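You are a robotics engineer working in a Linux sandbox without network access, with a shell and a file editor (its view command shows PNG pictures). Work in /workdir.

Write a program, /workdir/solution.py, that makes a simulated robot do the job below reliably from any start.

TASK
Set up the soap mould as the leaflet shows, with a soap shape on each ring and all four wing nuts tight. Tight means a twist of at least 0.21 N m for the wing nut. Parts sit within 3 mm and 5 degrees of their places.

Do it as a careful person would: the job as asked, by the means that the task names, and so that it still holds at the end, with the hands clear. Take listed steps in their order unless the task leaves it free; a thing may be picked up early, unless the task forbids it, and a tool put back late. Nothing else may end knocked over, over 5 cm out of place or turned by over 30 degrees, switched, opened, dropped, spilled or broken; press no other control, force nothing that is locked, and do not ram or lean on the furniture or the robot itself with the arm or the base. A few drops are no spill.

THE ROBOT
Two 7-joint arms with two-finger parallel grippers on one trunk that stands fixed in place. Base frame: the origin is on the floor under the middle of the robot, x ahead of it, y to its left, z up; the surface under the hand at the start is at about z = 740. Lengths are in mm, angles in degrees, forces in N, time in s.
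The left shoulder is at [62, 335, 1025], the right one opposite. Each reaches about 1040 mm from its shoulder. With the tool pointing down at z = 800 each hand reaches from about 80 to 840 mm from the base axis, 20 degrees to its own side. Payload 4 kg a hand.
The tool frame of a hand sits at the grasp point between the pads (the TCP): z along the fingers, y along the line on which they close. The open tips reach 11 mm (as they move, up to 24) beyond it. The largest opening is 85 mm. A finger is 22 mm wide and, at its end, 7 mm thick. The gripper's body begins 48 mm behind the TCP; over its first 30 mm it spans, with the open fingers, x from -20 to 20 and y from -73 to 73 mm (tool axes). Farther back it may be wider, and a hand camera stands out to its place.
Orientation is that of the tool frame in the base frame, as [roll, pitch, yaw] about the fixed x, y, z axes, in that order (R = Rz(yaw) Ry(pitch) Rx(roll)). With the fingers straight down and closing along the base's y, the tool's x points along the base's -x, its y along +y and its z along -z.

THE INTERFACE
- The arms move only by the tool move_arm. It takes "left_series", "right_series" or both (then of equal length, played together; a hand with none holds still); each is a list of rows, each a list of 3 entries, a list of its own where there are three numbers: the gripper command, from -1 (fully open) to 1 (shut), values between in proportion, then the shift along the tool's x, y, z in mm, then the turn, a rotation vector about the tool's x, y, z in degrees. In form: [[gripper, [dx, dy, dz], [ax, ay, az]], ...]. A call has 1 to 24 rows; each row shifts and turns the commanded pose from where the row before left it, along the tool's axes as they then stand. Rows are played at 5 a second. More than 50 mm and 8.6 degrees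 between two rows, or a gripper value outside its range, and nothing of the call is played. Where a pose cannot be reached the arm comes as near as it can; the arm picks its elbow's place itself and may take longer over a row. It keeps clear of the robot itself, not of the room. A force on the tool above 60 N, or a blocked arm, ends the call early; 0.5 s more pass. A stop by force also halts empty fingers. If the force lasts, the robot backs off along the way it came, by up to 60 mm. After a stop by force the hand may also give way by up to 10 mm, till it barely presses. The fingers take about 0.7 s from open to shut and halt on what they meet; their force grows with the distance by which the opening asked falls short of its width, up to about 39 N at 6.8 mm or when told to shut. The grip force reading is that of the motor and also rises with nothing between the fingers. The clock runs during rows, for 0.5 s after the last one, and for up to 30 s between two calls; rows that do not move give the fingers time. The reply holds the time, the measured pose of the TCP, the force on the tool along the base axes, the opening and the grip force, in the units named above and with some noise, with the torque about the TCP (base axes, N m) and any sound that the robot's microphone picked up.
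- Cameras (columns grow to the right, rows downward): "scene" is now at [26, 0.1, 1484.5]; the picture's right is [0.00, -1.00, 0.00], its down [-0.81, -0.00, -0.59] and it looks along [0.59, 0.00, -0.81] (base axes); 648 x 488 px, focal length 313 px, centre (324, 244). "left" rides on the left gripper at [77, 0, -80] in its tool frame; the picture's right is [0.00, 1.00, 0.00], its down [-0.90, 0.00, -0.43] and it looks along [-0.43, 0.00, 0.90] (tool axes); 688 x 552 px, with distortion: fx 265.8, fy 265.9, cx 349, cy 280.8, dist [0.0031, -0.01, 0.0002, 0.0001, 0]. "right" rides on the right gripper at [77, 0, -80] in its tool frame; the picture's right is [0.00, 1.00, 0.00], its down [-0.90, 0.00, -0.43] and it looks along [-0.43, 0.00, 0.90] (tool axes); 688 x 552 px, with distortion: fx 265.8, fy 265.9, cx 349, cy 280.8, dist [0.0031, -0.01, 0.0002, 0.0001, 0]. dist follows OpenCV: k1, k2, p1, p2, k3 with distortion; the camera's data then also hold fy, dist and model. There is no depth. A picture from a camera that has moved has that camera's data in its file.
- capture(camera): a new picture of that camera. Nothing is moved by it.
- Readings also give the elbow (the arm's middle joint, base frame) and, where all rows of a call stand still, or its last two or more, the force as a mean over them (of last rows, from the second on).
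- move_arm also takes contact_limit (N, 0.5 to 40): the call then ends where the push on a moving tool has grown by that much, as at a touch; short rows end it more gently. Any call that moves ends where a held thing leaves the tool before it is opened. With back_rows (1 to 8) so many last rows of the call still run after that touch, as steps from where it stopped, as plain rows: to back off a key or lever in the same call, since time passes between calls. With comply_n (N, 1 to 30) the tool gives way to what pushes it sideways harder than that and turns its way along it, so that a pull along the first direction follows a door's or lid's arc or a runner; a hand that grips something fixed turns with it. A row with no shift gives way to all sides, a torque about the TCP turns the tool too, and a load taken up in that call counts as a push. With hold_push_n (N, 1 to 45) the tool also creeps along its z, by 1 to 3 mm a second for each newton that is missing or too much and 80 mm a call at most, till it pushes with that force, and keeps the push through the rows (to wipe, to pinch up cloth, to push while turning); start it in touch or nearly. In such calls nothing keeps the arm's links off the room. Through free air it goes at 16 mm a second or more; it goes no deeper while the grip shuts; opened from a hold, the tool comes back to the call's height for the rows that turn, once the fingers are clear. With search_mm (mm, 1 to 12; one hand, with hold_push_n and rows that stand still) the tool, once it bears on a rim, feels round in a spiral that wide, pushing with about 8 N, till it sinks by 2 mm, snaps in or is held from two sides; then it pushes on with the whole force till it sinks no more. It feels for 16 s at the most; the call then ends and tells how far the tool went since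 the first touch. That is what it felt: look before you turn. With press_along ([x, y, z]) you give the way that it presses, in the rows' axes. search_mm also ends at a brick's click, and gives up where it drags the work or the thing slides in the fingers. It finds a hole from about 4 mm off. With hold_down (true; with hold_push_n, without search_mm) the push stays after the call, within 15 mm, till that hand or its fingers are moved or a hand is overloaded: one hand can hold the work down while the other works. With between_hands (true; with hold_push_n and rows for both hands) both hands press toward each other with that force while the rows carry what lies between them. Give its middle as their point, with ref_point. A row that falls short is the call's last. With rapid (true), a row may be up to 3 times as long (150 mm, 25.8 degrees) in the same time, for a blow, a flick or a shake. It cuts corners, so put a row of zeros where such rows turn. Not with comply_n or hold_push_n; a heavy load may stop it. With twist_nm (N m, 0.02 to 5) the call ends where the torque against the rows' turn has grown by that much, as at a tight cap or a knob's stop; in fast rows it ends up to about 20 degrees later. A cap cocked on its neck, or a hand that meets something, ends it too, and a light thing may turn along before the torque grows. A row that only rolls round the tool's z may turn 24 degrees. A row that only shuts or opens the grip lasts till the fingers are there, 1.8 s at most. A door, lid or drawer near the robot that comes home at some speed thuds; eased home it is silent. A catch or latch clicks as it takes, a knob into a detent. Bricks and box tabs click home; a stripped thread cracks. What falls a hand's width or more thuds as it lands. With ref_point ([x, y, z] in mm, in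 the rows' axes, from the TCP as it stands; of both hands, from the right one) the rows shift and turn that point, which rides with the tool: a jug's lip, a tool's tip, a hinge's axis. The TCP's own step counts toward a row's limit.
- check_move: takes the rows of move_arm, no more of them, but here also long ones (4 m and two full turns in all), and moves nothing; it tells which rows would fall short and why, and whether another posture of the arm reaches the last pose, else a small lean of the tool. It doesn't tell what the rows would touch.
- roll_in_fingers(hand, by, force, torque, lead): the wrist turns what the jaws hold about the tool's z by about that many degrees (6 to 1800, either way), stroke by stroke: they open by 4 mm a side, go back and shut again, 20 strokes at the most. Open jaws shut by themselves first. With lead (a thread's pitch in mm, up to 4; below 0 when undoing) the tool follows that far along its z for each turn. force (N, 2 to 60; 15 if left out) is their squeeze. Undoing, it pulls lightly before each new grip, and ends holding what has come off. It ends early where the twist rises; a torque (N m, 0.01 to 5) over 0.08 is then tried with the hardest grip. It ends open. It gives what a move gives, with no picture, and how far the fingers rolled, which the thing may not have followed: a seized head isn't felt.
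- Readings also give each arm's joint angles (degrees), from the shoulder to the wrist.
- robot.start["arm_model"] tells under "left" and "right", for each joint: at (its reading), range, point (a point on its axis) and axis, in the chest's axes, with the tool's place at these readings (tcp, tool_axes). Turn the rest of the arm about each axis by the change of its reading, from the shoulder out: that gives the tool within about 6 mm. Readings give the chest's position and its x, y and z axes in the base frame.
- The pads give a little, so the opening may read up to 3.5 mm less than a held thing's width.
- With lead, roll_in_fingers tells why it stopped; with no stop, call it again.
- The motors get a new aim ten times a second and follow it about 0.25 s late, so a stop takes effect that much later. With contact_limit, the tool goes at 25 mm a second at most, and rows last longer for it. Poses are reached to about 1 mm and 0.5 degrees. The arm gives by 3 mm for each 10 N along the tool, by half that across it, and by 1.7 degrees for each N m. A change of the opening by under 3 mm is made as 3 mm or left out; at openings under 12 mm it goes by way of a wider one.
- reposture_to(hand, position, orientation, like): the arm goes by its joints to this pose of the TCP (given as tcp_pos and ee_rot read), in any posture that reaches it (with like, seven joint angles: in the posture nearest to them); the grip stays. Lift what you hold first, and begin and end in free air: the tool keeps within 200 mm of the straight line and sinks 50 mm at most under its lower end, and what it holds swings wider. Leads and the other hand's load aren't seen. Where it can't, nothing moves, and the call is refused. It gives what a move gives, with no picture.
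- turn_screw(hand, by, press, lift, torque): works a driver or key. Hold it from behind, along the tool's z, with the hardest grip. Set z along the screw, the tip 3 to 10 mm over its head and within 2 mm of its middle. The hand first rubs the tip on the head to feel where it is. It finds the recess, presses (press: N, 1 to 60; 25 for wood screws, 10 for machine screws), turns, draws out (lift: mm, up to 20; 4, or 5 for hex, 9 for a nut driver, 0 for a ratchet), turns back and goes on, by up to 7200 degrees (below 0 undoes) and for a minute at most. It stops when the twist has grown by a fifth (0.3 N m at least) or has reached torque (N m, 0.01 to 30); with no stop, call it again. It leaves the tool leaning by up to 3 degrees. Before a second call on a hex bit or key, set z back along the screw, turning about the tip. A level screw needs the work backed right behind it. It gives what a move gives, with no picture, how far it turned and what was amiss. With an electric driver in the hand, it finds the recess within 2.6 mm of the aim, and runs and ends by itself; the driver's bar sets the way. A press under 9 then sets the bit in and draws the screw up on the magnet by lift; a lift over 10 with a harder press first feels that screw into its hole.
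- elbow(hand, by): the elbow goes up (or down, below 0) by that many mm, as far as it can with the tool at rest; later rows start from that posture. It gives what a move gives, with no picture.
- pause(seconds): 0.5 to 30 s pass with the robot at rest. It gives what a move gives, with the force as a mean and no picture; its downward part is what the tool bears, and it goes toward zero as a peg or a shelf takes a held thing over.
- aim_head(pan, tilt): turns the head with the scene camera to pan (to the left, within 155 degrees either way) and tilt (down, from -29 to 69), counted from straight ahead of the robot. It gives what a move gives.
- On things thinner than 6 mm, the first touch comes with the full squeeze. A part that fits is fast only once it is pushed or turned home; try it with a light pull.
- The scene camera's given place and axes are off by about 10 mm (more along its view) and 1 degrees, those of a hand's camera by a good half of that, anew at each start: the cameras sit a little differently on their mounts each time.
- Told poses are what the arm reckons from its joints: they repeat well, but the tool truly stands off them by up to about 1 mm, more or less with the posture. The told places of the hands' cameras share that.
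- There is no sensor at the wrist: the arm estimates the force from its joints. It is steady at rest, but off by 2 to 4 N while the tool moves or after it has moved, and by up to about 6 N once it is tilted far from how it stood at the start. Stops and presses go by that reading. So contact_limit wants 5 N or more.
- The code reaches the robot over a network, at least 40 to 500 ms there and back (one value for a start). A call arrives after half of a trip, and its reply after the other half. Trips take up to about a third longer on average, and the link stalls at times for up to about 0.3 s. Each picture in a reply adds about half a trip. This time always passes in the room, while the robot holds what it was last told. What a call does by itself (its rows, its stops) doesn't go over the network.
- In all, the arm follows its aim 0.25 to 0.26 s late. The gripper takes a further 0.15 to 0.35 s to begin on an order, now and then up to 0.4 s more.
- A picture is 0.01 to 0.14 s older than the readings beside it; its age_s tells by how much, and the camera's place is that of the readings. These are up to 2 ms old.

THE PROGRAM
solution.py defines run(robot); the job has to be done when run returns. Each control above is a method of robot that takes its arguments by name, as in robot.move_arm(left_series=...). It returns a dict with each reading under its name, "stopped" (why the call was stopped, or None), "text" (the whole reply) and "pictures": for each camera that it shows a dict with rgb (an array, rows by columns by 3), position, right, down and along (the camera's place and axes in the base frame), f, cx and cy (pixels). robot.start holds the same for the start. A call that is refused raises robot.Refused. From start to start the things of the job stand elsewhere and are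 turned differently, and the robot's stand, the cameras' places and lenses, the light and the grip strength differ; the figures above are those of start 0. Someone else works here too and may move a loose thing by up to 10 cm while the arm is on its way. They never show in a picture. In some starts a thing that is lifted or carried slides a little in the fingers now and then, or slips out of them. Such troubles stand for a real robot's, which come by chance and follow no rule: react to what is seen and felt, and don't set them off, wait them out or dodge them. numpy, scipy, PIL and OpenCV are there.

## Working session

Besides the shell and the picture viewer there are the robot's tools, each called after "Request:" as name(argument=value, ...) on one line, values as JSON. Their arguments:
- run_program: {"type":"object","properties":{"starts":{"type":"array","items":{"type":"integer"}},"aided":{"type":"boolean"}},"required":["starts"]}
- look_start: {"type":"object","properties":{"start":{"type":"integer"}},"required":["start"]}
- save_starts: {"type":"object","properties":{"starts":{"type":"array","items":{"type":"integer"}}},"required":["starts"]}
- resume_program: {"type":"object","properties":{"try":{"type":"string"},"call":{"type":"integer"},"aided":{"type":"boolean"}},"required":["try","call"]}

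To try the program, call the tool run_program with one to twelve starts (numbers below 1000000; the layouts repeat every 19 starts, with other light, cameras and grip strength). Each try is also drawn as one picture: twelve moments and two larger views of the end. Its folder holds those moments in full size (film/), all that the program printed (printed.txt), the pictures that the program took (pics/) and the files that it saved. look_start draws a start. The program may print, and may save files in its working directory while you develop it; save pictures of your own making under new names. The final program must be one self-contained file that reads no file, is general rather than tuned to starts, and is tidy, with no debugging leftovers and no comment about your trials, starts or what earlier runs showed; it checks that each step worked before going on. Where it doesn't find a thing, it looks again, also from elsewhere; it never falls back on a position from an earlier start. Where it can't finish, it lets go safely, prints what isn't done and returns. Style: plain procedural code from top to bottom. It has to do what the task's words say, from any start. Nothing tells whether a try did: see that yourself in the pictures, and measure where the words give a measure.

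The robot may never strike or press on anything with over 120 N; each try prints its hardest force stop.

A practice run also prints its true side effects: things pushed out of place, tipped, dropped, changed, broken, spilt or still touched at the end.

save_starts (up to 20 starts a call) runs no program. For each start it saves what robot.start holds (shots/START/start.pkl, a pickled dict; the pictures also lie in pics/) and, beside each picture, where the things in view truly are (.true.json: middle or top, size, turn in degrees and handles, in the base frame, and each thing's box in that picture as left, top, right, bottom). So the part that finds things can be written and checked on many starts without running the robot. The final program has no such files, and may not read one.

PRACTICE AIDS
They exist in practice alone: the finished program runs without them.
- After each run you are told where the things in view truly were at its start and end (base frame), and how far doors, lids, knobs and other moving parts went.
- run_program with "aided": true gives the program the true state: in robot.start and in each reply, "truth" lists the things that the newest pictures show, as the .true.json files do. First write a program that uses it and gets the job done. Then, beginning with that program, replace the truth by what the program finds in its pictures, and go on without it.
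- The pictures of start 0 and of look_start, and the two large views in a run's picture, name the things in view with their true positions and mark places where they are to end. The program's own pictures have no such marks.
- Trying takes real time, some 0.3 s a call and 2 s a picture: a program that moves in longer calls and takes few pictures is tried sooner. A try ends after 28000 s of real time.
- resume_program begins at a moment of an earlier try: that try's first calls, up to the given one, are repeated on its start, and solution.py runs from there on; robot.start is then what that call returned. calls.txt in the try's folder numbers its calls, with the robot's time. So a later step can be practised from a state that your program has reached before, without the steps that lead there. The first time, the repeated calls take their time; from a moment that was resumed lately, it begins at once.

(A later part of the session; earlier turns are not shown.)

```bash
cd /workdir; cat src/c_see.py src/d_survey.py
```

```text
# ---------------------------------------------------------------- seeing

# Hue, its tolerance, the saturation that counts in full and the least brightness, against the table's.
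COLOURS = {'pine': (-60, 16, 0.22, -0.25), 'brown': (-33, 15, 0.2, -0.75), 'blue': (135, 30, 0.18, -0.6),
           'red': (4, 16, 0.45, -0.7), 'yellow': (-80, 14, 0.5, -0.35), 'purple': (50, 20, 0.3, -0.7),
           'brass': (-74, 20, 0.3, -1.6)}


def camera_pose(picture):
    pose = frame(picture['position'])
    pose[:3, :3] = Rotation.from_matrix(np.array([picture[k] for k in ('right', 'down', 'along')]).T).as_matrix()
    return pose


def look(robot, hand):
    arm = arms[hand]
    note(robot.pause(seconds=0.5))
    picture = robot.capture(camera=hand)['pictures'][hand]
    rgb = picture['rgb'].astype(np.float32)
    view = dict(hand=hand, tool=arm['tool'], pose=arm['tool'] @ arm['mount'], width=arm['width'],
                focal=np.array([picture['f'], picture['fy']]), centre=np.array([picture['cx'], picture['cy']]),
                dist=picture['dist'], rgb=rgb, light=cv2.GaussianBlur((rgb / 255) ** 2.2, (0, 0), 0.7))
    view['clear'] = clear_of_hand(view)
    return view


def look_from_head(robot):
    picture = robot.capture(camera='scene')['pictures']['scene']
    return dict(pose=camera_pose(picture), focal=np.full(2, picture['f']), dist=np.zeros(5),
                centre=np.array([picture['cx'], picture['cy']]), rgb=picture['rgb'].astype(np.float32))


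def project(view, points):
    local = apply(inverse(view['pose']), points)
    depth = np.maximum(local[..., 2], 1.0)
    x, y = local[..., 0] / depth, local[..., 1] / depth
    r2 = np.minimum(x * x + y * y, 3.5)
    k1, k2, p1, p2, k3 = view['dist']
    scale = 1 + r2 * (k1 + r2 * (k2 + r2 * k3))
    return np.stack([x * scale + 2 * p1 * x * y + p2 * (r2 + 2 * x * x),
                     y * scale + p1 * (r2 + 2 * y * y) + 2 * p2 * x * y], -1) * view['focal'] + view['centre']


def sample(image, pixels, how=cv2.INTER_LINEAR):
    pixels = np.clip(pixels, -1e4, 1e4).astype(np.float32)
    return cv2.remap(image, pixels[..., 0], pixels[..., 1], how)


def blank(mask, view, pose, boxes, margin):
    """Strikes boxes from a mask of the picture."""
    for box in boxes:
        points = apply(pose, corners(box))
        if apply(inverse(view['pose']), points)[:, 2].min() > 5:
            ends = np.linspace(points[:, None], points[None], 4).reshape(-1, 3)
            hull = cv2.convexHull(np.clip(project(view, ends), -3000, 3000).round().astype(np.int32))
            cv2.fillConvexPoly(mask, hull, 0)
            cv2.polylines(mask, [hull], True, 0, 2 * margin + 1)


def clear_of_hand(view):
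    mask = np.zeros(view['rgb'].shape[:2], np.uint8)
    mask[4:-4, 4:-4] = 1
    blank(mask, view, view['tool'], hand_boxes(view['width']), 2 if arms[view['hand']]['calibrated'] else 20)
    other = arms[OTHER[view['hand']]]
    blank(mask, view, other['tool'], np.vstack([hand_boxes(other['width']), WRIST_BOXES]), 2)
    return mask


def tones(view):
    """Redness, blueness and brightness of each pixel, as logarithms against the table's."""
    if 'tones' not in view:
        log = np.log(cv2.GaussianBlur(view['rgb'], (0, 0), 0.8) + 6)
        values = np.dstack([log[..., 0] - log[..., 1], log[..., 2] - log[..., 1], log.max(2)])
        lit = values[(view['clear'] > 0) & (values[..., 2] > 4.4) & (values[..., 2] < 5.54)][::7]
        arm = arms[view['hand']]
        if 'table' not in arm:
            cool = lit[:, 1] - lit[:, 0]
            arm['table'] = np.median(lit[cool > np.percentile(cool, 85) - 0.08], 0)
        like = lit[np.linalg.norm(lit[:, :2] - arm['table'][:2], axis=1) < 0.05]
        view['tones'] = values - (np.median(like, 0) if len(like) > 1500 else arm['table'])
    return view['tones']


def likeness(view, colour):
    """How much each pixel looks like this colour, from 0 to 1."""
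    red, blue, bright = np.moveaxis(tones(view), 2, 0)
    saturation = np.hypot(red, blue)
    if colour == 'white':
        return np.clip(1.6 - saturation / 0.15, 0, 1) * np.clip((bright + 0.3) / 0.7, 0, 1)
    if colour == 'busy':
        return np.maximum(np.clip(saturation / 0.12 - 0.7, 0, 1), np.clip(bright / 0.12 - 1, 0, 1))
    hue, tolerance, full, darkest = COLOURS[colour]
    off = wrap(np.degrees(np.arctan2(blue, red)) - hue) / tolerance
    return (np.exp(-0.5 * off ** 4) * np.clip(2 * saturation / full - 1, 0, 1)
            * np.clip((bright - darkest) / 0.25 + 0.3, 0, 1)).astype(np.float32)


def hidden(points, eye, bodies):
    covered = np.zeros(len(points), bool)
    for body in bodies:
        local, solids = inverse(body['pose']), PARTS[body['kind']]['solids']
        origin = apply(local, eye)
        rays = (apply(local, points) - origin + 1e-9)[:, None]
        low, high = (solids[:, :3] + 0.15 - origin) / rays, (solids[:, 3:] - 0.15 - origin) / rays
        enter, leave = np.minimum(low, high).max(2), np.maximum(low, high).min(2)
        covered |= ((enter < leave) & (enter < 1) & (leave > 0)).any(1)
    return covered


def edge_points(view, body):
    """Points a few pixels apart along a body's edges, with their directions and weights."""
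    model, eye = PARTS[body['kind']], view['pose'][:3, 3]
    edges = [model['edges']]
    for x, y, radius, low, high in model['posts']:
        sight = (x, y) - apply(inverse(body['pose']), eye)[:2]
        across = np.array([-sight[1], sight[0]]) * radius / max(np.linalg.norm(sight), 1)
        edges += [[*side, low, *side, high, 0.7] for side in ((x, y) + across, (x, y) - across)]
    edges = np.vstack(edges)
    starts, spans = apply(body['pose'], edges[:, :3]), (edges[:, 3:6] - edges[:, :3]) @ body['pose'][:3, :3].T
    sights = starts + spans / 2 - eye
    pixels = np.linalg.norm(np.cross(spans, sights), axis=1) * view['focal'][0] / (sights ** 2).sum(1)
    counts = np.clip(pixels / 3, 1, 120).astype(int)
    index = np.repeat(np.arange(len(edges)), counts)
    shares = np.concatenate([(np.arange(n) + 0.5) / n for n in counts])
    weights = edges[:, 6] * np.minimum(pixels / 3, 1)
    directions = spans / np.linalg.norm(spans, axis=1)[:, None]
    return starts[index] + spans[index] * shares[:, None], directions[index], weights[index]


def trace(view, bodies, blockers, reach):
    """How strongly the picture changes across the bodies' visible edges, up to reach pixels to each side."""
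    points, directions, weights = map(np.concatenate, zip(*[edge_points(view, body) for body in bodies]))
    pixels = project(view, points)
    seen = sample(view['clear'], pixels[None], cv2.INTER_NEAREST)[0] > 0
    near = [body for body in blockers if apart(body['pose'], bodies[0]['pose']) < 330]
    seen[seen] = ~hidden(points[seen], view['pose'][:3, 3], bodies + near)
    if seen.sum() < 8:
        return None
    points, directions, weights, pixels = points[seen], directions[seen], weights[seen], pixels[seen]
    along = project(view, points + 0.2 * directions) - pixels
    along /= np.linalg.norm(along, axis=1)[:, None] + 1e-9
    normal = np.c_[-along[:, 1], along[:, 0]]
    gain = np.stack([((project(view, points + 0.1 * axis) - pixels) * normal).sum(1) * 10 for axis in np.eye(3)], 1)
    offsets = np.arange(-np.ceil(reach) - 1.5, np.ceil(reach) + 1.6, 0.5)
    lines = pixels[:, None] + normal[:, None] * offsets[:, None]
    profile = sum(sample(view['light'], lines + side * along[:, None], cv2.INTER_CUBIC) for side in (-1, 0, 1)) / 3
    change = np.linalg.norm(profile[:, 3:] - profile[:, :-3], axis=2)
    level = np.maximum(profile[:, 3:] + profile[:, :-3], 0).mean(2) / 2 + 0.01
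    strength = np.clip(change / level ** 0.6 / 0.16 - 0.15, 0, 1)
    strength *= sample(view['clear'], (lines[:, 3:] + lines[:, :-3]) / 2, cv2.INTER_NEAREST)
    arm = points - bodies[0]['pose'][:3, 3]
    return dict(offsets=(offsets[3:] + offsets[:-3]) / 2, change=change, strength=strength, weights=weights,
                jacobian=np.c_[gain, np.cross(arm, gain)], pixels=pixels, normal=normal)


def nearest_edges(traced, reach):
    """For each point the offset of the likeliest edge in the picture, and that edge's strength."""
    change, offsets = traced['change'], traced['offsets']
    peaks = (change[:, 1:-1] > change[:, :-2]) & (change[:, 1:-1] >= change[:, 2:])
    score = peaks * traced['strength'][:, 1:-1] * np.exp(-0.5 * (offsets[1:-1] / (0.6 * reach)) ** 2)
    rows, best = np.arange(len(change)), score.argmax(1) + 1
    before, peak, after = (change[rows, best + k] for k in (-1, 0, 1))
    fine = np.clip(0.25 * (before - after) / np.minimum(before - 2 * peak + after, -1e-9), -0.5, 0.5)
    return offsets[best] + fine, traced['strength'][rows, best] * (score.max(1) > 0)


def move_bodies(bodies, twist):
    change = twisted(bodies[0]['pose'], twist) @ inverse(bodies[0]['pose'])
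    for body in bodies:
        body['pose'] = change @ body['pose']


def sweep(views, bodies, blockers, shift, turn, plane=np.eye(4)):
    """Moves the bodies in the x-y plane of this frame, by up to a shift and a turn about the
    first one's origin, to where most of their edges show."""
    model = PARTS[bodies[0]['kind']]
    top = apply(bodies[0]['pose'], (0, 0, model['height']))
    scale = views[0]['focal'][0] / max(min(np.linalg.norm(view['pose'][:3, 3] - top) for view in views) / 1.2, 70)
    size = np.abs(model['top']).max()
    swing = np.radians(turn) * size
    step = max(1.2 / scale, shift / 10, swing / 8)
    shifts, swings = (np.arange(-round(limit / step), round(limit / step) + 1) * step for limit in (shift, swing))
    grid = np.stack(np.meshgrid(shifts, shifts, swings), -1).reshape(-1, 3)
    twists = np.c_[grid[:, :2] @ plane[:3, :2].T, np.outer(grid[:, 2] / size, plane[:3, 2])]
    score = np.zeros(len(grid))
    for view in views:
        traced = trace(view, bodies, blockers, min(60, (1.4 * shift + swing) * scale))
        if traced:
            change, offsets = traced['change'], traced['offsets']
            crests = traced['strength'] * (change >= cv2.dilate(change, np.ones((1, 3), np.uint8)))
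            spread = 2 * int(step * scale) + 1
            crests = cv2.blur(cv2.dilate(crests, np.ones((1, spread), np.uint8)), (spread, 1))
            rows = np.arange(0, len(crests), 1 + len(crests) // 400)
            columns = ((twists @ traced['jacobian'][rows].T - offsets[0]) * 2).round().astype(int)
            shown = crests[rows, np.clip(columns, 0, len(offsets) - 1)]
            score += shown @ traced['weights'][rows] * len(crests) / len(rows)
    distance = (grid ** 2).sum(1) / (2 * shift ** 2 + swing ** 2)
    move_bodies(bodies, twists[np.argmax(score * (1 - 0.1 * distance))])


def fit(views, bodies, blockers, slack, reaches=(5, 3, 2, 1.5), axes=np.eye(4)):
    """Moves the bodies as one onto their edges in the pictures. slack: how far they may be off along and
    about each of the axes. Returns the share of their visible edges that the pictures bear out."""
    start, support, both = bodies[0]['pose'], 0.0, np.kron(np.eye(2), axes[:3, :3])
    prior = both @ np.diag(1 / (np.r_[slack[:3], np.radians(slack[3:])] + 1e-4) ** 2) @ both.T
    for reach in reaches:
        traces = [t for t in (trace(view, bodies, blockers, reach) for view in views) if t]
        if not traces:
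            return 0.0
        offsets, strengths = map(np.concatenate, zip(*[nearest_edges(t, reach) for t in traces]))
        jacobian, weights = (np.concatenate([t[key] for t in traces]) for key in ('jacobian', 'weights'))
        so_far, twist = twist_between(start, bodies[0]['pose']), np.zeros(6)
        for width in (0.6 * reach, 0.4 * reach, 0.25 * reach, 0.25 * reach):
            trust = 4 * weights * strengths / (1 + ((offsets - jacobian @ twist) / width) ** 2) ** 2
            twist = np.linalg.solve(jacobian.T @ (jacobian * trust[:, None]) + prior,
                                    jacobian.T @ (trust * offsets) - prior @ so_far)
        move_bodies(bodies, twist)
        agrees = (np.abs(offsets - jacobian @ twist) < 0.8) * np.minimum(2 * strengths, 1)
        support = agrees @ weights / (weights.sum() + 3)
    return support


ON_TABLE = (10, 10, 0, 0, 0, 10)
ON_MOULD = (5, 5, 0.3, 0.02, 0.02, 3)


def plan_view(views, colour, known, centre, span, height, step):
    """The pictures' likeness to a colour on a level plane, with known things struck out."""
    xs, ys = (centre[k] + np.arange(-span[k], span[k] + step / 2, step) for k in (0, 1))
    grid = np.dstack([*np.meshgrid(xs, ys), np.full((len(ys), len(xs)), height)])
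    total, weights = 0, 1e-9
    for view in views:
        mask = view['clear'].copy()
        for body in known:
            if body['kind'] != 'rack':
                blank(mask, view, body['pose'], PARTS[body['kind']]['bulk'], 2)
        pixels, sights = project(view, grid), view['pose'][:3, 3] - grid
        distance = np.linalg.norm(sights, axis=2)
        weight = sample(mask, pixels, cv2.INTER_NEAREST) * (sights[..., 2] / distance) ** 6 * (300 / distance) ** 2
        total, weights = total + weight * sample(likeness(view, colour), pixels), weights + weight
    return (total / weights).astype(np.float32), xs, ys


def stencil(kind, yaw, step):
    """A filter for the part's top against a band around it."""
    top = PARTS[kind]['top']
    outline = apply(frame(yaw=yaw), np.c_[top, np.zeros(len(top))])[:, :2] / step
    band = int(8 / step)
    half = np.abs(outline).max(0).astype(int) + band + 2
    inside = np.zeros(2 * half[::-1] + 1, np.uint8)
    cv2.fillPoly(inside, [((outline + half) * 16).round().astype(np.int32)], 1, shift=4)
    around = cv2.dilate(inside, cv2.getStructuringElement(cv2.MORPH_ELLIPSE, (2 * band + 1,) * 2)) - inside
    return (inside / inside.sum() - around / around.sum()).astype(np.float32)


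def sightings(kind, views, known, centre, span, count):
    """The likeliest places of a part by its colour and outline, best first, with their scores."""
    model = PARTS[kind]
    size = np.abs(model['top']).max()
    step = 1.5 if size < 30 or max(span) < 200 else 2.5
    scene, xs, ys = plan_view(views, model['colour'], known, centre, np.add(span, size), TABLE + model['height'], step)
    yaws = np.arange(0, model['period'], 12) if size < 30 else np.arange(0, 180, 2.5)
    best, best_yaw = np.full(scene.shape, -1.0, np.float32), np.zeros(scene.shape)
    for yaw in yaws:
        score = cv2.filter2D(scene, -1, stencil(kind, yaw, step), borderType=cv2.BORDER_CONSTANT)
        best_yaw[score > best] = yaw
        best = np.maximum(best, score)
    best *= np.outer(np.abs(ys - centre[1]) <= span[1], np.abs(xs - centre[0]) <= span[0])
    found = []
    for _ in range(count):
        row, column = np.unravel_index(best.argmax(), best.shape)
        pose = frame((xs[column], ys[row], TABLE), best_yaw[row, column])
        found.append((float(best[row, column]), pose))
        room = rectangle(*(np.abs(model['top']).max(0) + 12))
        outline = (apply(pose, np.c_[room, np.zeros(4)])[:, :2] - (xs[0], ys[0])) / step
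        cv2.fillPoly(best, [outline.round().astype(np.int32)], 0)
    return found


def groove_contrast(views, body):
    """How much more a wall's top is broken on its grooved side than on the other."""
    half_width = PARTS[body['kind']]['top'][:, 1].max()
    middles = (0,) if body['kind'] == 'end wall' else (-97, -31, 31, 97)
    total = 0.0
    for view, middle in product(views, middles):
        strips = np.dstack([*np.meshgrid(middle + np.arange(-16.0, 17), np.array([1, -1]) * (half_width - 2.5)),
                            np.full((2, 33), 40)])
        pixels = project(view, apply(body['pose'], strips))
        if sample(view['clear'], pixels, cv2.INTER_NEAREST).all():
            colours = np.log(sample(view['rgb'], pixels) + 6)
            plain = np.linspace(colours[:, :5].mean(1), colours[:, -5:].mean(1), 33, axis=1)
            breaks = cv2.blur(np.linalg.norm(colours - plain, axis=2), (3, 1))[:, 10:-10].max(1)
            total += (breaks[0] - breaks[1]) * np.linalg.norm(pixels[0, 0] - pixels[0, -1]) / 33
    return total


def best_fit(kind, poses, views, known, reaches):
    bodies = [thing(kind, pose) for pose in poses]
    return max(((fit(views, [body], known, ON_TABLE, reaches), body) for body in bodies), key=lambda result: result[0])


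def measure(kind, pose, views, known, heights=None, shift=10):
    """The part that fits best near this pose, whichever way round, and how well it fits."""
    model, starts = PARTS[kind], []
    small = is_small(kind)
    views = sorted(views, key=lambda view: apart(view['pose'], pose))[:3]
    for height, turn in product([pose[2, 3]] if heights is None else heights, range(0, model['period'], 36) if small else (0,)):
        body = thing(kind, frame((*pose[:2, 3], height), yaw_of(pose) + turn))
        sweep(views, [body], known, shift, 20 if small else 3)
        starts.append(body['pose'])
    support, body = best_fit(kind, starts, views, known, (5, 3, 2, 1.5))
    if not small and kind != 'base':
        slid = [body['pose'] @ frame((along, 0, 0)) for along in range(-21, 22, 3)]
        body = best_fit(kind, slid, views, known, (3, 1.5))[1]
        if kind.endswith('wall') and groove_contrast(views, body) < 0:
            body['pose'] = body['pose'] @ frame(yaw=180)
        support = fit(views, [body], known, ON_TABLE, (3, 2, 1.5))
    turn = wrap(yaw_of(body['pose']) - yaw_of(pose), model['period'])
    body['pose'] = frame(body['pose'][:3, 3], yaw_of(pose) + turn)
    return support, body
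# ---------------------------------------------------------------- getting to know the table

KIT = {'long wall': 2, 'clamp bar': 2, 'end wall': 2, 'long divider': 1, 'cross divider': 2,
       'heart': 2, 'flower': 2, 'star': 2, 'wing nut': 4}
WHOLE_TABLE = ((530, 0), (370, 720))
PLAN, PLAN_SCALE = np.array([101.4, 45.2]), 0.324    # where on the leaflet its plan is, and how large
# Two rounds of looks over the table for each hand: the camera's x and y, its azimuth and its lean.
TOURS = {'left': ([(400, 580, 90, 5), (450, 330, 90, 5), (380, 130, 90, 0)],
                  [(600, 560, 60, 5), (600, 300, 0, 0), (330, 330, 140, 5)]),
         'right': ([(380, -230, 90, -15), (450, -200, 90, 5), (450, 20, 90, 5)],
                   [(600, -250, 60, -10), (600, -60, 0, 0), (350, -200, 140, 5)])}
CAMERA = np.array([77.0, 0, -80])


def wake(robot):
    start = robot.start
    chest = frame(start['chest position'])
    chest[:3, :3] = np.array(start['chest axes']).T
    things.clear()
    for hand in HANDS:
        model = start['arm_model'][hand]
        arms[hand] = dict(model=model, chest=chest, shoulder=apply(chest, model['point'][1]), grip=-1.0,
                          calibrated=False, parked=True)
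    note(start)
    for hand in HANDS:
        arms[hand]['mount'] = inverse(arms[hand]['tool']) @ camera_pose(start['pictures'][hand])
    for hand in HANDS[::-1]:
        straighten(robot, hand, rest_pose(hand))


def with_camera_at(position, azimuth, lean=0.0):
    pose = tool_frame(STILL, azimuth, lean)
    return shifted(pose, position - apply(pose, CAMERA))


def look_over_table(robot, hand, tour=0):
    views = []
    for x, y, azimuth, lean in TOURS[hand][tour]:
        travel(robot, hand, with_camera_at((x, y, TABLE + 370), azimuth, lean))
        views.append(look(robot, hand))
    return views


def look_around(robot, centre):
    hand, views = 'left' if centre[1] > 0 else 'right', []
    for aside in (50, -50):
        spot = np.clip(centre + (aside, 30), (400, -230), (620, 600))
        travel(robot, hand, with_camera_at((*spot, TABLE + 350), 90, 5))
        views.append(look(robot, hand))
    return views


def find_leaflet(robot):
    """The place at which a leaning sheet is brightest against what lies around it."""
    for pan, tilt in ((0, 48), (12, 42), (-12, 42)):
        note(robot.aim_head(pan=pan, tilt=tilt))
        view = look_from_head(robot)
        bright = np.log(cv2.GaussianBlur(view['rgb'].min(2), (0, 0), 1.0) + 6)
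        rims = [rectangle(210 + margin, 148.5 + margin) + (0, 148.5) for margin in (-7, 9)]
        rims = on_sheet([np.linspace(rim, np.roll(rim, -1, 0), 14)[1:-1].reshape(-1, 2) for rim in rims])
        best = (0, (800, 0), 0)
        for step, count, turn in ((10, 36, 3), (2, 6, 0.7)):
            offsets = np.arange(-count, count + 1) * step
            feet = np.stack(np.meshgrid(best[1][0] + offsets, best[1][1] + offsets, TABLE), -1).reshape(-1, 3)
            for yaw in best[2] + turn * np.arange(-10, 11):
                inside, outside = (sample(bright, project(view, feet[:, None] + apply(frame(yaw=yaw), rim)))
                                   for rim in rims)
                scores = (np.clip(inside - outside, -0.3, 0.3) * (outside > 2.5)).mean(1) / 0.3
                best = max(best, (scores.max(), tuple(feet[scores.argmax()]), yaw))
        if best[0] > 0.5:
            return thing('leaflet', frame(*best[1:]))
    raise Trouble('the leaflet is not to be seen')


def find_base(views, centre, span):
    known = others(*mould())
    for _, pose in sightings('base', views, known, centre, span, 3):
        nearest = min(views, key=lambda view: apart(view['pose'], pose))
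        for turn in (0, 90):
            support, base = measure('base', pose @ frame(yaw=turn), [nearest], [], shift=25)
            if support > 0.5:
                return base


def calibrate(robot, hand, base, earlier):
    """Finds how the camera sits on the hand, from views of the base from all sides."""
    arm, views = arms[hand], []
    middle = apply(base['pose'], (0, 0, FLOOR))
    outward = bearing(hand, tool_frame(middle, 0))
    for turn, aside, height in ((90, 70, 220), (90, -70, 240), (0, 60, 210), (-90, -50, 230)):
        azimuth = outward + turn
        spot = middle + apply(frame(yaw=azimuth), (50, aside, height))
        travel(robot, hand, with_camera_at(spot, azimuth, 5))
        views.append(look(robot, hand))
    marks = np.c_[rectangle(130, 100), np.full(4, FLOOR)]
    for shift in (16, 3):
        seen = []
        for view in views:
            body = thing('base', base['pose'])
            sweep([view], [body], [], shift, 2)
            if fit([view], [body], [], (10, 10, 10, 3, 3, 3), (8, 5, 3, 2, 1.5)) > 0.5:
                seen.append((view['tool'], apply(inverse(view['pose']) @ body['pose'], marks)))
        if len(seen) < 3:
            raise Trouble('the %s camera cannot be calibrated' % hand)

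        def misfit(x):
            place = apply(frame((x[6], x[7], TABLE), x[8]), marks)
            mount = twisted(arm['mount'], x[:6])
            return np.concatenate([(apply(tool @ mount, points) - place).ravel() for tool, points in seen])

        result = least_squares(misfit, np.r_[np.zeros(6), base['pose'][:2, 3], yaw_of(base['pose'])])
        base['pose'] = frame((*result.x[6:8], TABLE), result.x[8])
        arm.update(mount=twisted(arm['mount'], result.x[:6]), calibrated=True)
        for view in views + earlier:
            view['pose'] = view['tool'] @ arm['mount']
            view['clear'] = clear_of_hand(view)
    print('%s camera calibrated to %.2f mm' % (hand, result.fun.std()))  # dev
    return views


def missing():
    return [kind for kind, count in KIT.items() if len(all_of(kind)) < count]


def find_missing(views, centre, span):
    """Adds to what is known the missing parts that show in this stretch of the table."""
    for kind in missing():
        count, found = KIT[kind] - len(all_of(kind)), []
        for score, pose in sightings(kind, views, things, centre, span, count + 3):
            if score > 0.12 and sum(support > 0.7 for support, _ in found) < count:
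                found.append(measure(kind, pose, views, things, (TABLE, TABLE + RACK) if kind in RACKED else None))
                report('found %.2f' % score, *found[-1])  # dev
        for support, body in sorted(found, key=lambda result: -result[0]):
            if support > 0.55 and kind in missing() and all(apart(body['pose'], t['pose']) > 15 for t in all_of(kind)):
                things.append(body)


def survey(robot):
    leaflet = find_leaflet(robot)
    things.append(leaflet)
    for tour in (0, 1):
        views = {'left': look_over_table(robot, 'left', tour)}
        base = find_base(views['left'], *WHOLE_TABLE)
        if base:
            break
    else:
        raise Trouble('the mould base is not to be seen')
    things.append(base)
    views['left'] += calibrate(robot, 'left', base, views['left'])
    views['right'] = look_over_table(robot, 'right')
    views['right'] += calibrate(robot, 'right', base, views['right'])
    views = views['left'] + views['right']
    sweep(views, [leaflet], [], 25, 3)
    fit(views, [leaflet], [], ON_TABLE)
    find_missing(views, *WHOLE_TABLE)
    things.extend(thing('rack', raised(t['pose'], TABLE - t['pose'][2, 3])) for t in all_of('long divider'))


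def find_mould_anew(robot):
    base = all_of('base')[0]
    views = look_around(robot, base['pose'][:2, 3])
    sweep(views, mould(), [], 15, 3)
    if fit(views, mould(), [], ON_TABLE) < 0.55:
        seen = find_base(views, base['pose'][:2, 3], (150, 150))
        if seen:
            turn = wrap(yaw_of(seen['pose']) - yaw_of(base['pose']), 180)
            move_bodies(mould(), np.r_[seen['pose'][:3, 3] - base['pose'][:3, 3], 0, 0, np.radians(turn)])
        if fit(views, mould(), [], ON_TABLE) < 0.5:
            raise Trouble('the mould is not to be found')


def take_stock(robot, kind, centre):
    """Sets right what is known round this spot, then looks over the whole table while a part of this kind is missing."""
    views = look_around(robot, centre)
    for body in loose(*KIT):
        if np.linalg.norm(body['pose'][:2, 3] - centre) < 130:
            support, seen = measure(body['kind'], body['pose'], views, others(body))
            report('stock', support, seen)  # dev
            body['pose'] = seen['pose']
            if support < 0.55:
                things[:] = others(body)
    find_missing(views, centre, (170, 170))
    for tour, hand in product((0, 1), HANDS):
        if kind in missing():
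            find_missing(look_over_table(robot, hand, tour), *WHOLE_TABLE)


def read_plan(view, sheet):
    """The places of the soaps in the leaflet's plan, or None."""
    xs, ys = np.arange(-150, 150, 1.5), np.arange(-120, 120, 1.5)
    pixels = project(view, apply(sheet, on_sheet(PLAN + PLAN_SCALE * np.dstack(np.meshgrid(xs, ys)))))
    shapes = []
    for kind in SOAPS:
        scene = sample(likeness(view, PARTS[kind]['colour']) * view['clear'], pixels).astype(np.float32)
        scores = np.array([cv2.filter2D(scene, -1, stencil(kind, yaw, 1.5)) for yaw in (0, 180)])
        for _ in range(2):
            turned, row, column = np.unravel_index(scores.argmax(), scores.shape)
            if scores.max() < 0.3:
                return None
            shapes.append((kind, xs[column], ys[row], 180 * turned))
            scores[:, np.hypot(*np.meshgrid(xs - xs[column], ys - ys[row])) < 35] = 0
    spots = np.array([shape[1:3] for shape in shapes])
    misses = np.linalg.norm((spots - spots.mean(0))[:, None] - RINGS, axis=2)
    if misses.min(0).max() > 20:
        return None
    return [(kind, frame((*RINGS[ring], LINER), yaw)) for (kind, _, _, yaw), ring in zip(shapes, misses.argmin(1))]


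def read_leaflet(robot):
    sheet = all_of('leaflet')[0]['pose']
    spot = frame(apply(sheet, on_sheet(PLAN)), yaw_of(sheet))
    options = [(hand, with_camera_at(apply(spot, (-back, side * 30, 170)), yaw_of(sheet) + side * 90))
               for back in (90, 130) for hand in HANDS for side in (1, -1)]
    for hand, pose in sorted(options, key=lambda option: -min(posture(*option)[1], 25))[:3]:
        travel(robot, hand, pose)
        plan = read_plan(look(robot, hand), sheet)
        if plan:
            return plan
    raise Trouble('the leaflet cannot be read')
```

```bash
cd /workdir; cat src/e_grip.py src/f_handle.py src/g_nuts.py src/z_run.py
```

```text
# ---------------------------------------------------------------- choosing a grip

# The sides that the camera may be on, how far the fingers sit toward it, and how high their tips may be.
GRIPS = {'long wall': ((0, 180), 10, (12, 22)), 'end wall': ((0, 180), 0, (14, 22)),
         'long divider': ((0, 180), 0, (14, 22)), 'cross divider': ((0, 180), 22, (14, 22)),
         'clamp bar': ((0, 180), 0, (3,)), 'heart': (range(0, 360, 90), 0, (9,)), 'star': (range(0, 360, 36), 0, (9,)),
         'flower': (range(30, 390, 60), 0, (9,)), 'wing nut': (range(0, 360, 90), 0, (3,))}
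HOVER = 90.0


def grip_on(kind, turn, offset, tips, lean):
    """The tool's pose in the part's frame, and the part's width between the pads."""
    across = PARTS[kind]['top'] @ frame(yaw=turn)[:2, 1]
    slant = np.radians(lean)
    reach = finger_tip(np.ptp(across))
    position = (offset - (reach - 12) * np.sin(slant), (across.max() + across.min()) / 2,
                tips + reach * np.cos(slant) + 11 * abs(np.sin(slant)))
    return frame(yaw=turn) @ tool_frame(position, 0, lean), np.ptp(across)


def clearance(tool, opening, bodies):
    """How far the hand, with its camera and wrist, keeps from these bodies."""
    boxes = np.vstack([hand_boxes(opening), WRIST_BOXES])
    points = apply(tool, np.vstack([
        np.stack(np.meshgrid(*[np.linspace(box[k], box[k + 3], 5) for k in range(3)]), -1).reshape(-1, 3)
        for box in boxes]))
    gap = np.inf
    for body in bodies:
        if apart(body['pose'], tool) < 400:
            local, bulk = apply(inverse(body['pose']), points)[:, None], PARTS[body['kind']]['bulk']
            gap = min(gap, np.maximum(bulk[:, :3] - local, local - bulk[:, 3:]).max(2).min())
    return gap


def footprint(hand, joints, tool):
    """Points under the forearm and the hand."""
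    return np.vstack([np.linspace(elbow(hand, joints), wrist(tool), 6), tool[:3, 3]])[:, :2]


def ease(hand, tool, opening, bodies, other_arm=None):
    """How well this hand can work at this pose; below 0 it cannot."""
    joints, margin = posture(hand, tool)
    margin = min(margin, posture(hand, raised(tool, HOVER + 30))[1]) - 4
    if margin < 0:
        return margin
    other_arm = np.array([REST[OTHER[hand]][:2]]) if other_arm is None else other_arm
    gap = np.linalg.norm(footprint(hand, joints, tool)[:, None] - other_arm, axis=2).min() - 230
    gap = min(gap, clearance(tool, opening, bodies))
    if gap < 0.5:
        return gap - 0.5
    outermost = np.array([apply(tool, CAMERA)[1], wrist(tool)[1], elbow(hand, joints)[1]])
    toward_wall = np.maximum(0, min(tool[1, 3], -335) - outermost) @ (0.15, 0.15, 0.4)
    toward_back = 0.15 * max(0, apply(tool, CAMERA)[0] - 800)
    across = 0.06 * max(0, -SIDE[hand] * tool[1, 3] - 60)
    return max(1, min(margin, 20) + 3 * min(gap, 7) + 10 - toward_wall - toward_back - across)


def choose_grip(body, goals):
    """The hand and grip that suit both where the part is and one of these goals, or None."""
    kind, best = body['kind'], None
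    turns, offset, heights = GRIPS[kind]
    if kind in RACKED and body['pose'][2, 3] < TABLE + RACK / 2:
        heights = heights[1:]
    for lean, tips in product((0, 12, -12, 24, -20, 34), heights):
        for hand in HANDS:
            for turn in turns:
                hold, width = grip_on(kind, turn, offset, tips, lean)
                taking = ease(hand, body['pose'] @ hold, width + 12, others(body))
                for end in goals if taking > 0 else ():
                    setting = ease(hand, end @ hold, width + 6, others(body))
                    score = taking + setting + min(taking, setting) - 1.2 * abs(lean) - tips + heights[0]
                    score += 4 * (not arms[hand]['parked'])
                    if setting > 0 and (not best or score > best['score']):
                        best = dict(score=score, hand=hand, hold=hold, width=width, tips=tips, goal=end)
        if best and best['score'] > 125:
            break
    return best


def free_spots(kind):
    """Places on the table with room for this part and the hand, those in easy reach first."""
    base, room = all_of('base')[0]['pose'], np.abs(PARTS[kind]['top']).max() + 40
    spots = [frame((base[0, 3] + x, y, TABLE)) for x in range(-50, 200, 25) for y in range(-350, 400, 25)]
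    for body in things:
        bulk, local = PARTS[body['kind']]['bulk'], inverse(body['pose'])
        middles = apply(local, [spot[:3, 3] for spot in spots])[:, None, :2]
        gaps = np.maximum(bulk[:, :2] - middles, middles - bulk[:, 3:5]).max(2).min(1)
        spots = [spot for spot, gap in zip(spots, gaps) if gap > room] or spots[:1]
    return sorted(spots, key=lambda spot: np.hypot(spot[0, 3] - 450, spot[1, 3]))


def choose_relay(body, goals):
    """A grip that takes the part to a free spot from which it can get to its goal, or None."""
    for spot in free_spots(body['kind'])[:30:4]:
        for turn in range(0, 360, 45):
            grip = choose_grip(body, [spot @ frame(yaw=turn)])
            onward = grip and choose_grip(thing(body['kind'], grip['goal']), goals)
            if onward and onward['score'] > 60:
                return grip


# ---------------------------------------------------------------- taking and setting parts

def lower(robot, hand, depth):
    """Goes straight down, till the hand meets something."""
    return move(robot, hand, raised(arms[hand]['tool'], -depth), 2.5, contact_limit=8)


def release(robot, hand):
    if arms[hand]['grip'] == 1:
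        set_grip(robot, hand, arms[hand]['width'] + 7)
    move(robot, hand, raised(arms[hand]['tool'], np.clip(CARRY + 60 - arms[hand]['tool'][2, 3], 0, HOVER)), 15)
    set_grip(robot, hand, 85)


def line_up(robot, hand, body, goal):
    """Brings the held part's underside to this pose. The joints stick against small turns, so
    a tilt is left as it is, and a turn is made by way of a larger one."""
    size = np.abs(PARTS[body['kind']]['top']).max()
    for _ in range(6):
        now = arms[hand]['tool'] @ body['held']
        shift, turn = goal[:3, 3] - now[:3, 3], wrap(yaw_of(goal) - yaw_of(now))
        askew = abs(np.radians(turn)) * size > 0.28
        if not askew and np.hypot(*shift[:2]) < 0.4 and abs(shift[2]) < 1.5:
            break
        shift[:2] *= 0.7
        turns = (np.sign(turn) * -1.0, 0.7 * turn) if askew else (0,)
        follow(robot, hand, [twisted(now, np.r_[shift, 0, 0, np.radians(by)]) @ inverse(body['held']) for by in turns])
    print('      line up', _, shift.round(2), round(turn, 2))  # dev


def watch(robot, hand, target):
    """Posts this hand's camera to see an upright plate from the side. False if there is no room."""
    busy = arms[OTHER[hand]]
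    other_arm, options = footprint(OTHER[hand], busy['joints'], busy['tool']), []
    for direction, (reach, lean) in product(range(0, 360, 15), ((350, -15), (370, -28))):
        broadside = abs(np.sin(np.radians(direction - yaw_of(target))))
        pose = with_camera_at(apply(frame(target[:3, 3], direction), (reach, 0, 240)), direction, lean)
        if broadside > 0.45 and SIDE[hand] * (pose[1, 3] - target[1, 3]) > 0 and pose[0, 3] > 230:
            score = ease(hand, pose, 85, things, other_arm)
            if score > 25:
                options.append((score + 15 * broadside, pose))
    if options:
        arms[hand]['parked'] = False
        if not follow(robot, hand, way_to(hand, max(options, key=lambda option: option[0])[1])):
            return True
        print('      WATCH FAILED')  # dev
    park(robot, hand)
    return False


def side_view(robot, hand, held):
    """A picture from the watching hand, its pose set right by the mould in it; none if that does not show."""
    view, seen = look(robot, hand), [dict(t) for t in mould()]
    sweep([view], seen, [held], 5, 1)
    support = fit([view], seen, [held], (5, 5, 2, 0.2, 0.2, 3))
    print('      side view %.2f' % support, twist_between(all_of('base')[0]['pose'], seen[0]['pose'])[:3].round(1))  # dev
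    view['pose'] = all_of('base')[0]['pose'] @ inverse(seen[0]['pose']) @ view['pose']
    return [view] if support > 0.45 else []


def measure_in_hand(views, body):
    """Updates how the part sits in the fingers, and tells how well it is seen there. The hand's own
    camera, whose view comes first, cannot tell the height and tilt of a thin part."""
    tool, results = views[0]['tool'], []
    trials = [(0, 0, (1, 1, 0, 0, 0, 1))] if len(views) == 1 else []
    if len(views) > 1 or body['kind'] not in RACKED:
        trials += [(shift, turn, (3, 1, 3, 0, 3, 1)) for shift, turn in ((0, 0), (8, 6), (14, 22))]
    for shift, turn, slack in trials:
        seen = thing(body['kind'], tool @ body['held'])
        if shift:
            sweep(views[-1:], [seen], others(body), shift, turn, tool[:, [2, 0, 1, 3]])
        fit(views, [seen], others(body), slack, (5, 3, 2, 1.5, 1.5), tool)
        support = np.mean([fit([view], [dict(seen)], others(body), np.zeros(6), (1.5,)) for view in views])
        results.append((support - 0.03 * len(results), seen))
    print('      trials', [round(r[0], 2) for r in results])  # dev
    support, seen = max(results, key=lambda result: result[0])
    body.update(pose=seen['pose'], held=inverse(tool) @ seen['pose'])
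    return support


def take(robot, body, grip):
    """Grips and lifts the part. False if it is found to lie otherwise than the grip was chosen for."""
    hand, hold, kind = grip['hand'], grip['hold'], body['kind']
    travel(robot, hand, raised(body['pose'] @ hold, HOVER))
    support, seen = measure(kind, body['pose'], [look(robot, hand)], others(body))
    report('hover', support, seen)  # dev
    if support < 0.55:
        raise Trouble('the %s is not where it was' % kind)
    change, body['pose'] = distance(body['pose'], seen['pose'], 60), seen['pose']
    if change > 8:
        return False
    arms[hand]['grip'] = grip_for(grip['width'] + 12)
    above = PARTS[kind]['bulk'][:, 5].max() - grip['tips'] + 14
    check(move(robot, hand, raised(body['pose'] @ hold, above), 15))
    support = fit([look(robot, hand)], [body], others(body), (1, 1, 0, 0, 0, 1))
    report('near', support, body)  # dev
    if support < 0.45:
        raise Trouble('the %s is not where it was' % kind)
    move(robot, hand, raised(body['pose'] @ hold, above - 6))
    if move(robot, hand, body['pose'] @ hold, 4, contact_limit=8):
        raise Trouble('the fingers met something beside the %s' % kind)
    opening = arms[hand]['width']
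    set_grip(robot, hand, 0)
    print('      width', arms[hand]['width'], round(grip['width'], 1))  # dev
    if abs(arms[hand]['width'] - grip['width']) > 2.5:
        set_grip(robot, hand, opening)
        raise Trouble('the %s is not square in the fingers' % kind)
    body.update(held=inverse(hold), taken_from=body['pose'])
    if move(robot, hand, raised(arms[hand]['tool'], 20), 7):
        raise Trouble('the %s did not come up' % kind)
    return True


def set_down(robot, hand, body, spot):
    travel(robot, hand, raised(spot @ inverse(body['held']), 45))
    line_up(robot, hand, body, raised(spot, 18))
    lower(robot, hand, 20)
    release(robot, hand)
    body['pose'] = spot


def see_held(robot, hand, body, watched):
    """Measures the mould and the held part in fresh pictures."""
    view, before = look(robot, hand), body['held']
    body['pose'] = view['tool'] @ body['held']
    seen = fit([view], mould(), [body], ON_MOULD)
    if seen < 0.45:
        raise Trouble('the mould is not where it was')
    held = measure_in_hand([view] + (side_view(robot, OTHER[hand], body) if watched else []), body)
    slid = twist_between(before, body['held'])  # dev
    print('      held %.2f mould %.2f slid' % (held, seen), slid[:3].round(1), np.degrees(slid[3:]).round(1))  # dev
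    report('      ', held, body)  # dev
    if held < 0.4:
        raise Trouble('the %s is not to be seen in the fingers' % body['kind'])
    return view


def aim(robot, hand, body, anchor, place, height, watched):
    """Brings the held part level and this high over its place, as the cameras see it."""
    for _ in range(6):
        view = see_held(robot, hand, body, watched)
        if anchor['kind'] == 'stud':
            was = anchor['pose']  # dev
            support = fit([view], [anchor], [body], (1.5, 1.5, 0, 0, 0, 0))
            print('      stud %.2f' % support, twist_between(was, anchor['pose'])[:2].round(1))  # dev
        goal = raised(anchor['pose'] @ place, height)
        error = twist_between(body['pose'], goal)
        print('      off', error[:3].round(1), np.degrees(error[3:]).round(1))  # dev
        if np.linalg.norm(error[:3]) < 4 and np.degrees(np.linalg.norm(error[3:5])) < (3 if is_small(body['kind']) else 1.3):
            return
        if move(robot, hand, goal @ inverse(body['held']), 5, contact_limit=10):
            check(move(robot, hand, raised(arms[hand]['tool'], 10)))
    raise Trouble('the %s cannot be held still over its place' % body['kind'])


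def wiggle(robot, hand, size):
    """Sinks slowly while swaying along and across the part, so that an end that has caught slips in."""
    start = arms[hand]['tool']
    phases = np.linspace(0, 2 * np.pi, 25)[1:]
    shifts = np.c_[0.8 * size * np.sin(2 * phases), size * np.sin(3 * phases), -phases]
    poses = [shifted(start, shift) for shift in apply(frame(yaw=yaw_of(start)), shifts)]
    stopped = follow(robot, hand, poses, contact_limit=12)
    if stopped:
        move(robot, hand, raised(start, arms[hand]['tool'][2, 3] - start[2, 3] + 1))
    print('      wiggle', size, (arms[hand]['tool'][:3, 3] - start[:3, 3]).round(1), bool(stopped), arms[hand]['force'])  # dev


def feel_home(robot, hand, body, goal, entry):
    """Lowers the held part to its place. False if it stays caught on the way."""
    arm, home = arms[hand], (goal @ inverse(body['held']))[2, 3]
    line_up(robot, hand, body, raised(goal, entry + 5))
    for height, size in ((entry - 2, 1.5), (-2.5, 1.5), (-2.5, 2.2), (-2.5, 3), (-2.5, 0)):
        lower(robot, hand, arm['tool'][2, 3] - home - height)
        print('      lowered to %.1f' % (arm['tool'][2, 3] - home), arm['force'])  # dev
        if arm['tool'][2, 3] - home < 3:
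            return True
        if size and body['kind'] not in SOAPS:
            wiggle(robot, hand, size)
    return False


def is_home(body, goal):
    """Whether the part, as last measured, is well within what the job allows."""
    miss = twist_between(goal, body['pose'])
    turn, tilt = np.degrees(abs(miss[5])), np.linalg.norm(miss[3:5])
    high = miss[2] + tilt * np.abs(PARTS[body['kind']]['top']).max()
    print('      home?', body['kind'], miss[:3].round(1), np.degrees(miss[3:]).round(1), round(high, 1))  # dev
    return np.hypot(*miss[:2]) < 2.2 and high < 3.5 and (turn < 3.5 or body['kind'] == 'wing nut')


def put(robot, body, grip, anchor, entry):
    """Sets the held part on its place. entry: how far over that its underside first meets the mould."""
    hand, kind, place = grip['hand'], body['kind'], inverse(anchor['pose']) @ grip['goal']
    high = max(entry + 25, TABLE + STUD_TOP + 25 - grip['goal'][2, 3])
    travel(robot, hand, raised(grip['goal'] @ inverse(body['held']), high))
    watched = not is_small(kind) and watch(robot, OTHER[hand], raised(grip['goal'], entry + 20))
    for _ in range(3):
        aim(robot, hand, body, anchor, place, entry + (25 if kind == 'wing nut' else 5), watched)
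        if feel_home(robot, hand, body, anchor['pose'] @ place, entry):
            if not watched:
                break
            see_held(robot, hand, body, watched)
            if is_home(body, anchor['pose'] @ place):
                break
        depth = (anchor['pose'] @ place @ inverse(body['held']))[2, 3] + entry + 25 - arms[hand]['tool'][2, 3]
        check(move(robot, hand, raised(arms[hand]['tool'], depth), 6))
    else:
        raise Trouble('the %s does not go home' % kind)
    release(robot, hand)
    view = look(robot, hand)
    body['pose'] = anchor['pose'] @ place
    fit([view], mould(), [body], ON_MOULD)
    support, seen = measure(kind, anchor['pose'] @ place, [view], mould(), shift=3) if is_small(kind) else (None, body)
    support = fit([view], [seen], mould(), (2, 2, 0, 0, 0, 2))
    body['pose'] = seen['pose']
    report('placed', support, body)  # dev
    if support < 0.45 or not is_home(body, anchor['pose'] @ place):
        raise Trouble('the %s has not stayed in its place' % kind)
    body.update(placed=True, place=inverse(all_of('base')[0]['pose']) @ anchor['pose'] @ place)
    if kind != 'wing nut':
        body['pose'] = anchor['pose'] @ place


def recover(robot, kind, body):
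    """Frees the hands, and finds the mould and the part again."""
    centre = body['pose'][:2, 3] if body else all_of('base')[0]['pose'][:2, 3]
    for hand in HANDS:
        if holding(hand):
            set_down(robot, hand, body, body['taken_from'])
            centre = body['pose'][:2, 3]
        elif arms[hand]['grip'] > -1:
            centre = arms[hand]['tool'][:2, 3]
            release(robot, hand)
    find_mould_anew(robot)
    take_stock(robot, kind, centre)


def set_part(robot, kind, anchor, place, entry):
    """Sets a part of this kind on a place given in the anchor's frame."""
    turns = range(0, 360, 45 if kind == 'wing nut' else PARTS[kind]['period'])
    for _ in range(8):
        body = None
        try:
            goals = [anchor['pose'] @ place @ frame(yaw=turn) for turn in turns]
            at_hand = [t for t in loose(kind) if apart(t['pose'], goals[0]) < 25] or loose(kind)
            options = [(grip, t) for t in at_hand for grip in [choose_grip(t, goals)] if grip]
            relays = [] if options else [(grip, t) for t in at_hand for grip in [choose_relay(t, goals)] if grip]
            if not options + relays:
                raise Trouble('no %s is within reach' % kind)
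            grip, body = max(options + relays, key=lambda option: option[0]['score'])
            print(kind, grip['hand'], round(grip['score']), 'RELAY' if relays else '')  # dev
            if take(robot, body, grip):
                if options:
                    return put(robot, body, grip, anchor, entry)
                set_down(robot, grip['hand'], body, grip['goal'])
        except Trouble as trouble:
            print('Trying again: %s.' % trouble)
            recover(robot, kind, body)
    raise Trouble('a %s cannot be set' % kind)


# ---------------------------------------------------------------- tightening the nuts

TIGHT = 0.5         # N m: over twice what is asked, as the arm reads a twist only roughly
HUB = 14.7


def wound(hand):
    """How far the hand is turned clockwise from having its camera away from the shoulder."""
    return SIDE[hand] * present_turn(hand)


def roll(robot, hand, by, height, step, **options):
    """Turns clockwise about the fingers while going to this height."""
    count = int(np.ceil(abs(by) / step))
    row = [[0.0, 0.0, float(arms[hand]['tool'][2, 3] - height) / count], [0.0, 0.0, float(by) / count]]
    return play(robot, hand, [row] * count, **options)


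def snug(robot, hand):
    """Turns on in small steps while the nut resists. True once it resists with the twist wanted."""
    twists = []
    for _ in range(18):
        play(robot, hand, [[STILL, [0.0, 0.0, 4.0]], [STILL, STILL], [STILL, STILL]])
        twists.append(arms[hand]['twist'])
        if len(twists) > 1 and np.mean(twists[-2:]) > TIGHT:
            print('      snug', twists)  # dev
            return True
        if len(twists) > 3 and np.mean(twists[-3:]) < 0.15 or wound(hand) > 165:
            break
    print('      not snug', twists)  # dev
    return False


def run_down(robot, hand):
    """Turns the nut between the open fingers by half turns. True once it is tight."""
    height = arms[hand]['tool'][2, 3]
    for _ in range(30):
        set_grip(robot, hand, 0)
        if abs(arms[hand]['width'] - HUB) > 3:
            print('      hub width', arms[hand]['width'])  # dev
            break
        resists = roll(robot, hand, max(80 - wound(hand), 10), height - 1.5, 12, twist_nm=0.35)
        print('      stroke', _, round(wound(hand)), arms[hand]['twist'], arms[hand]['force'], bool(resists))  # dev
        if resists and snug(robot, hand):
            return True
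        if wound(hand) > 20:
            set_grip(robot, hand, 44)
            roll(robot, hand, -180, height, 22.5)
    return False


def tighten(robot, nut):
    hold = frame((0, 0, CLAMP_TOP + 4 + finger_tip(HUB)))

    def tool_at(hand, turn):
        spot = (*nut['pose'][:2, 3], TABLE + hold[2, 3])
        return tool_frame(spot, bearing(hand, tool_frame(spot, 0)) - turn)

    hand = max(HANDS, key=lambda hand: min(ease(hand, tool_at(hand, turn), 44, loose(*KIT) + all_of('leaflet'))
                                           for turn in range(-100, 141, 30)))
    for _ in range(4):
        travel(robot, hand, raised(tool_at(hand, -90), 50))
        view = look(robot, hand)
        if fit([view], mould(), [], ON_MOULD) < 0.45:
            find_mould_anew(robot)
            continue
        support, seen = measure('wing nut', nut['pose'], [view], others(nut), TABLE + np.arange(CLAMP_TOP, 78, 2), 2)
        report('on stud', support, seen)  # dev
        if support < 0.5:
            continue
        nut['pose'] = frame((*seen['pose'][:2, 3], seen['pose'][2, 3]), yaw_of(seen['pose']))
        turn = wrap(yaw_of(tool_at(hand, -70)) - yaw_of(nut['pose']), 180) - 70
        arms[hand]['grip'] = grip_for(44)
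        travel(robot, hand, raised(tool_at(hand, turn), 25))
        tight = not move(robot, hand, tool_at(hand, turn), 4, contact_limit=8) and run_down(robot, hand)
        set_grip(robot, hand, 44)
        release(robot, hand)
        if tight:
            support, seen = measure('wing nut', nut['pose'], [look(robot, hand)], others(nut), TABLE + np.arange(CLAMP_TOP, 78, 2), 2)
            report('tight', support, seen)  # dev
            nut['pose'] = seen['pose']
            return
    raise Trouble('a wing nut cannot be tightened')


# ---------------------------------------------------------------- the job

def run(robot):
    wake(robot)
    survey(robot)
    plan = read_leaflet(robot)
    base = all_of('base')[0]
    for y, yaw in ((-90, 0), (90, 180)):
        set_part(robot, 'long wall', base, frame((0, y, FLOOR), yaw), STUD_TOP - FLOOR)
    for x, yaw in ((97, 90), (-97, -90)):
        set_part(robot, 'end wall', base, frame((x, 0, FLOOR), yaw), 40)
    set_part(robot, 'long divider', base, frame((0, 0, LINER)), 40)
    for x in (31, -31):
        set_part(robot, 'cross divider', base, frame((x, 0, LINER), 90), 40)
    for kind, place in plan:
        set_part(robot, kind, base, place, 45)
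    for x in (112, -112):
        set_part(robot, 'clamp bar', base, frame((x, 0, RIM), 90), STUD_TOP - RIM)
    nuts(robot)


def nuts(robot):
    base = all_of('base')[0]
    things.extend(thing('stud', base['pose'] @ frame((x, y, CLAMP_TOP)), placed=True) for x, y in STUDS)
    for stud in all_of('stud'):
        set_part(robot, 'wing nut', stud, frame((0, 0, THREAD - CLAMP_TOP)), STUD_TOP - THREAD)
    for nut in all_of('wing nut'):
        tighten(robot, nut)
    for hand in HANDS:
        park(robot, hand)
```

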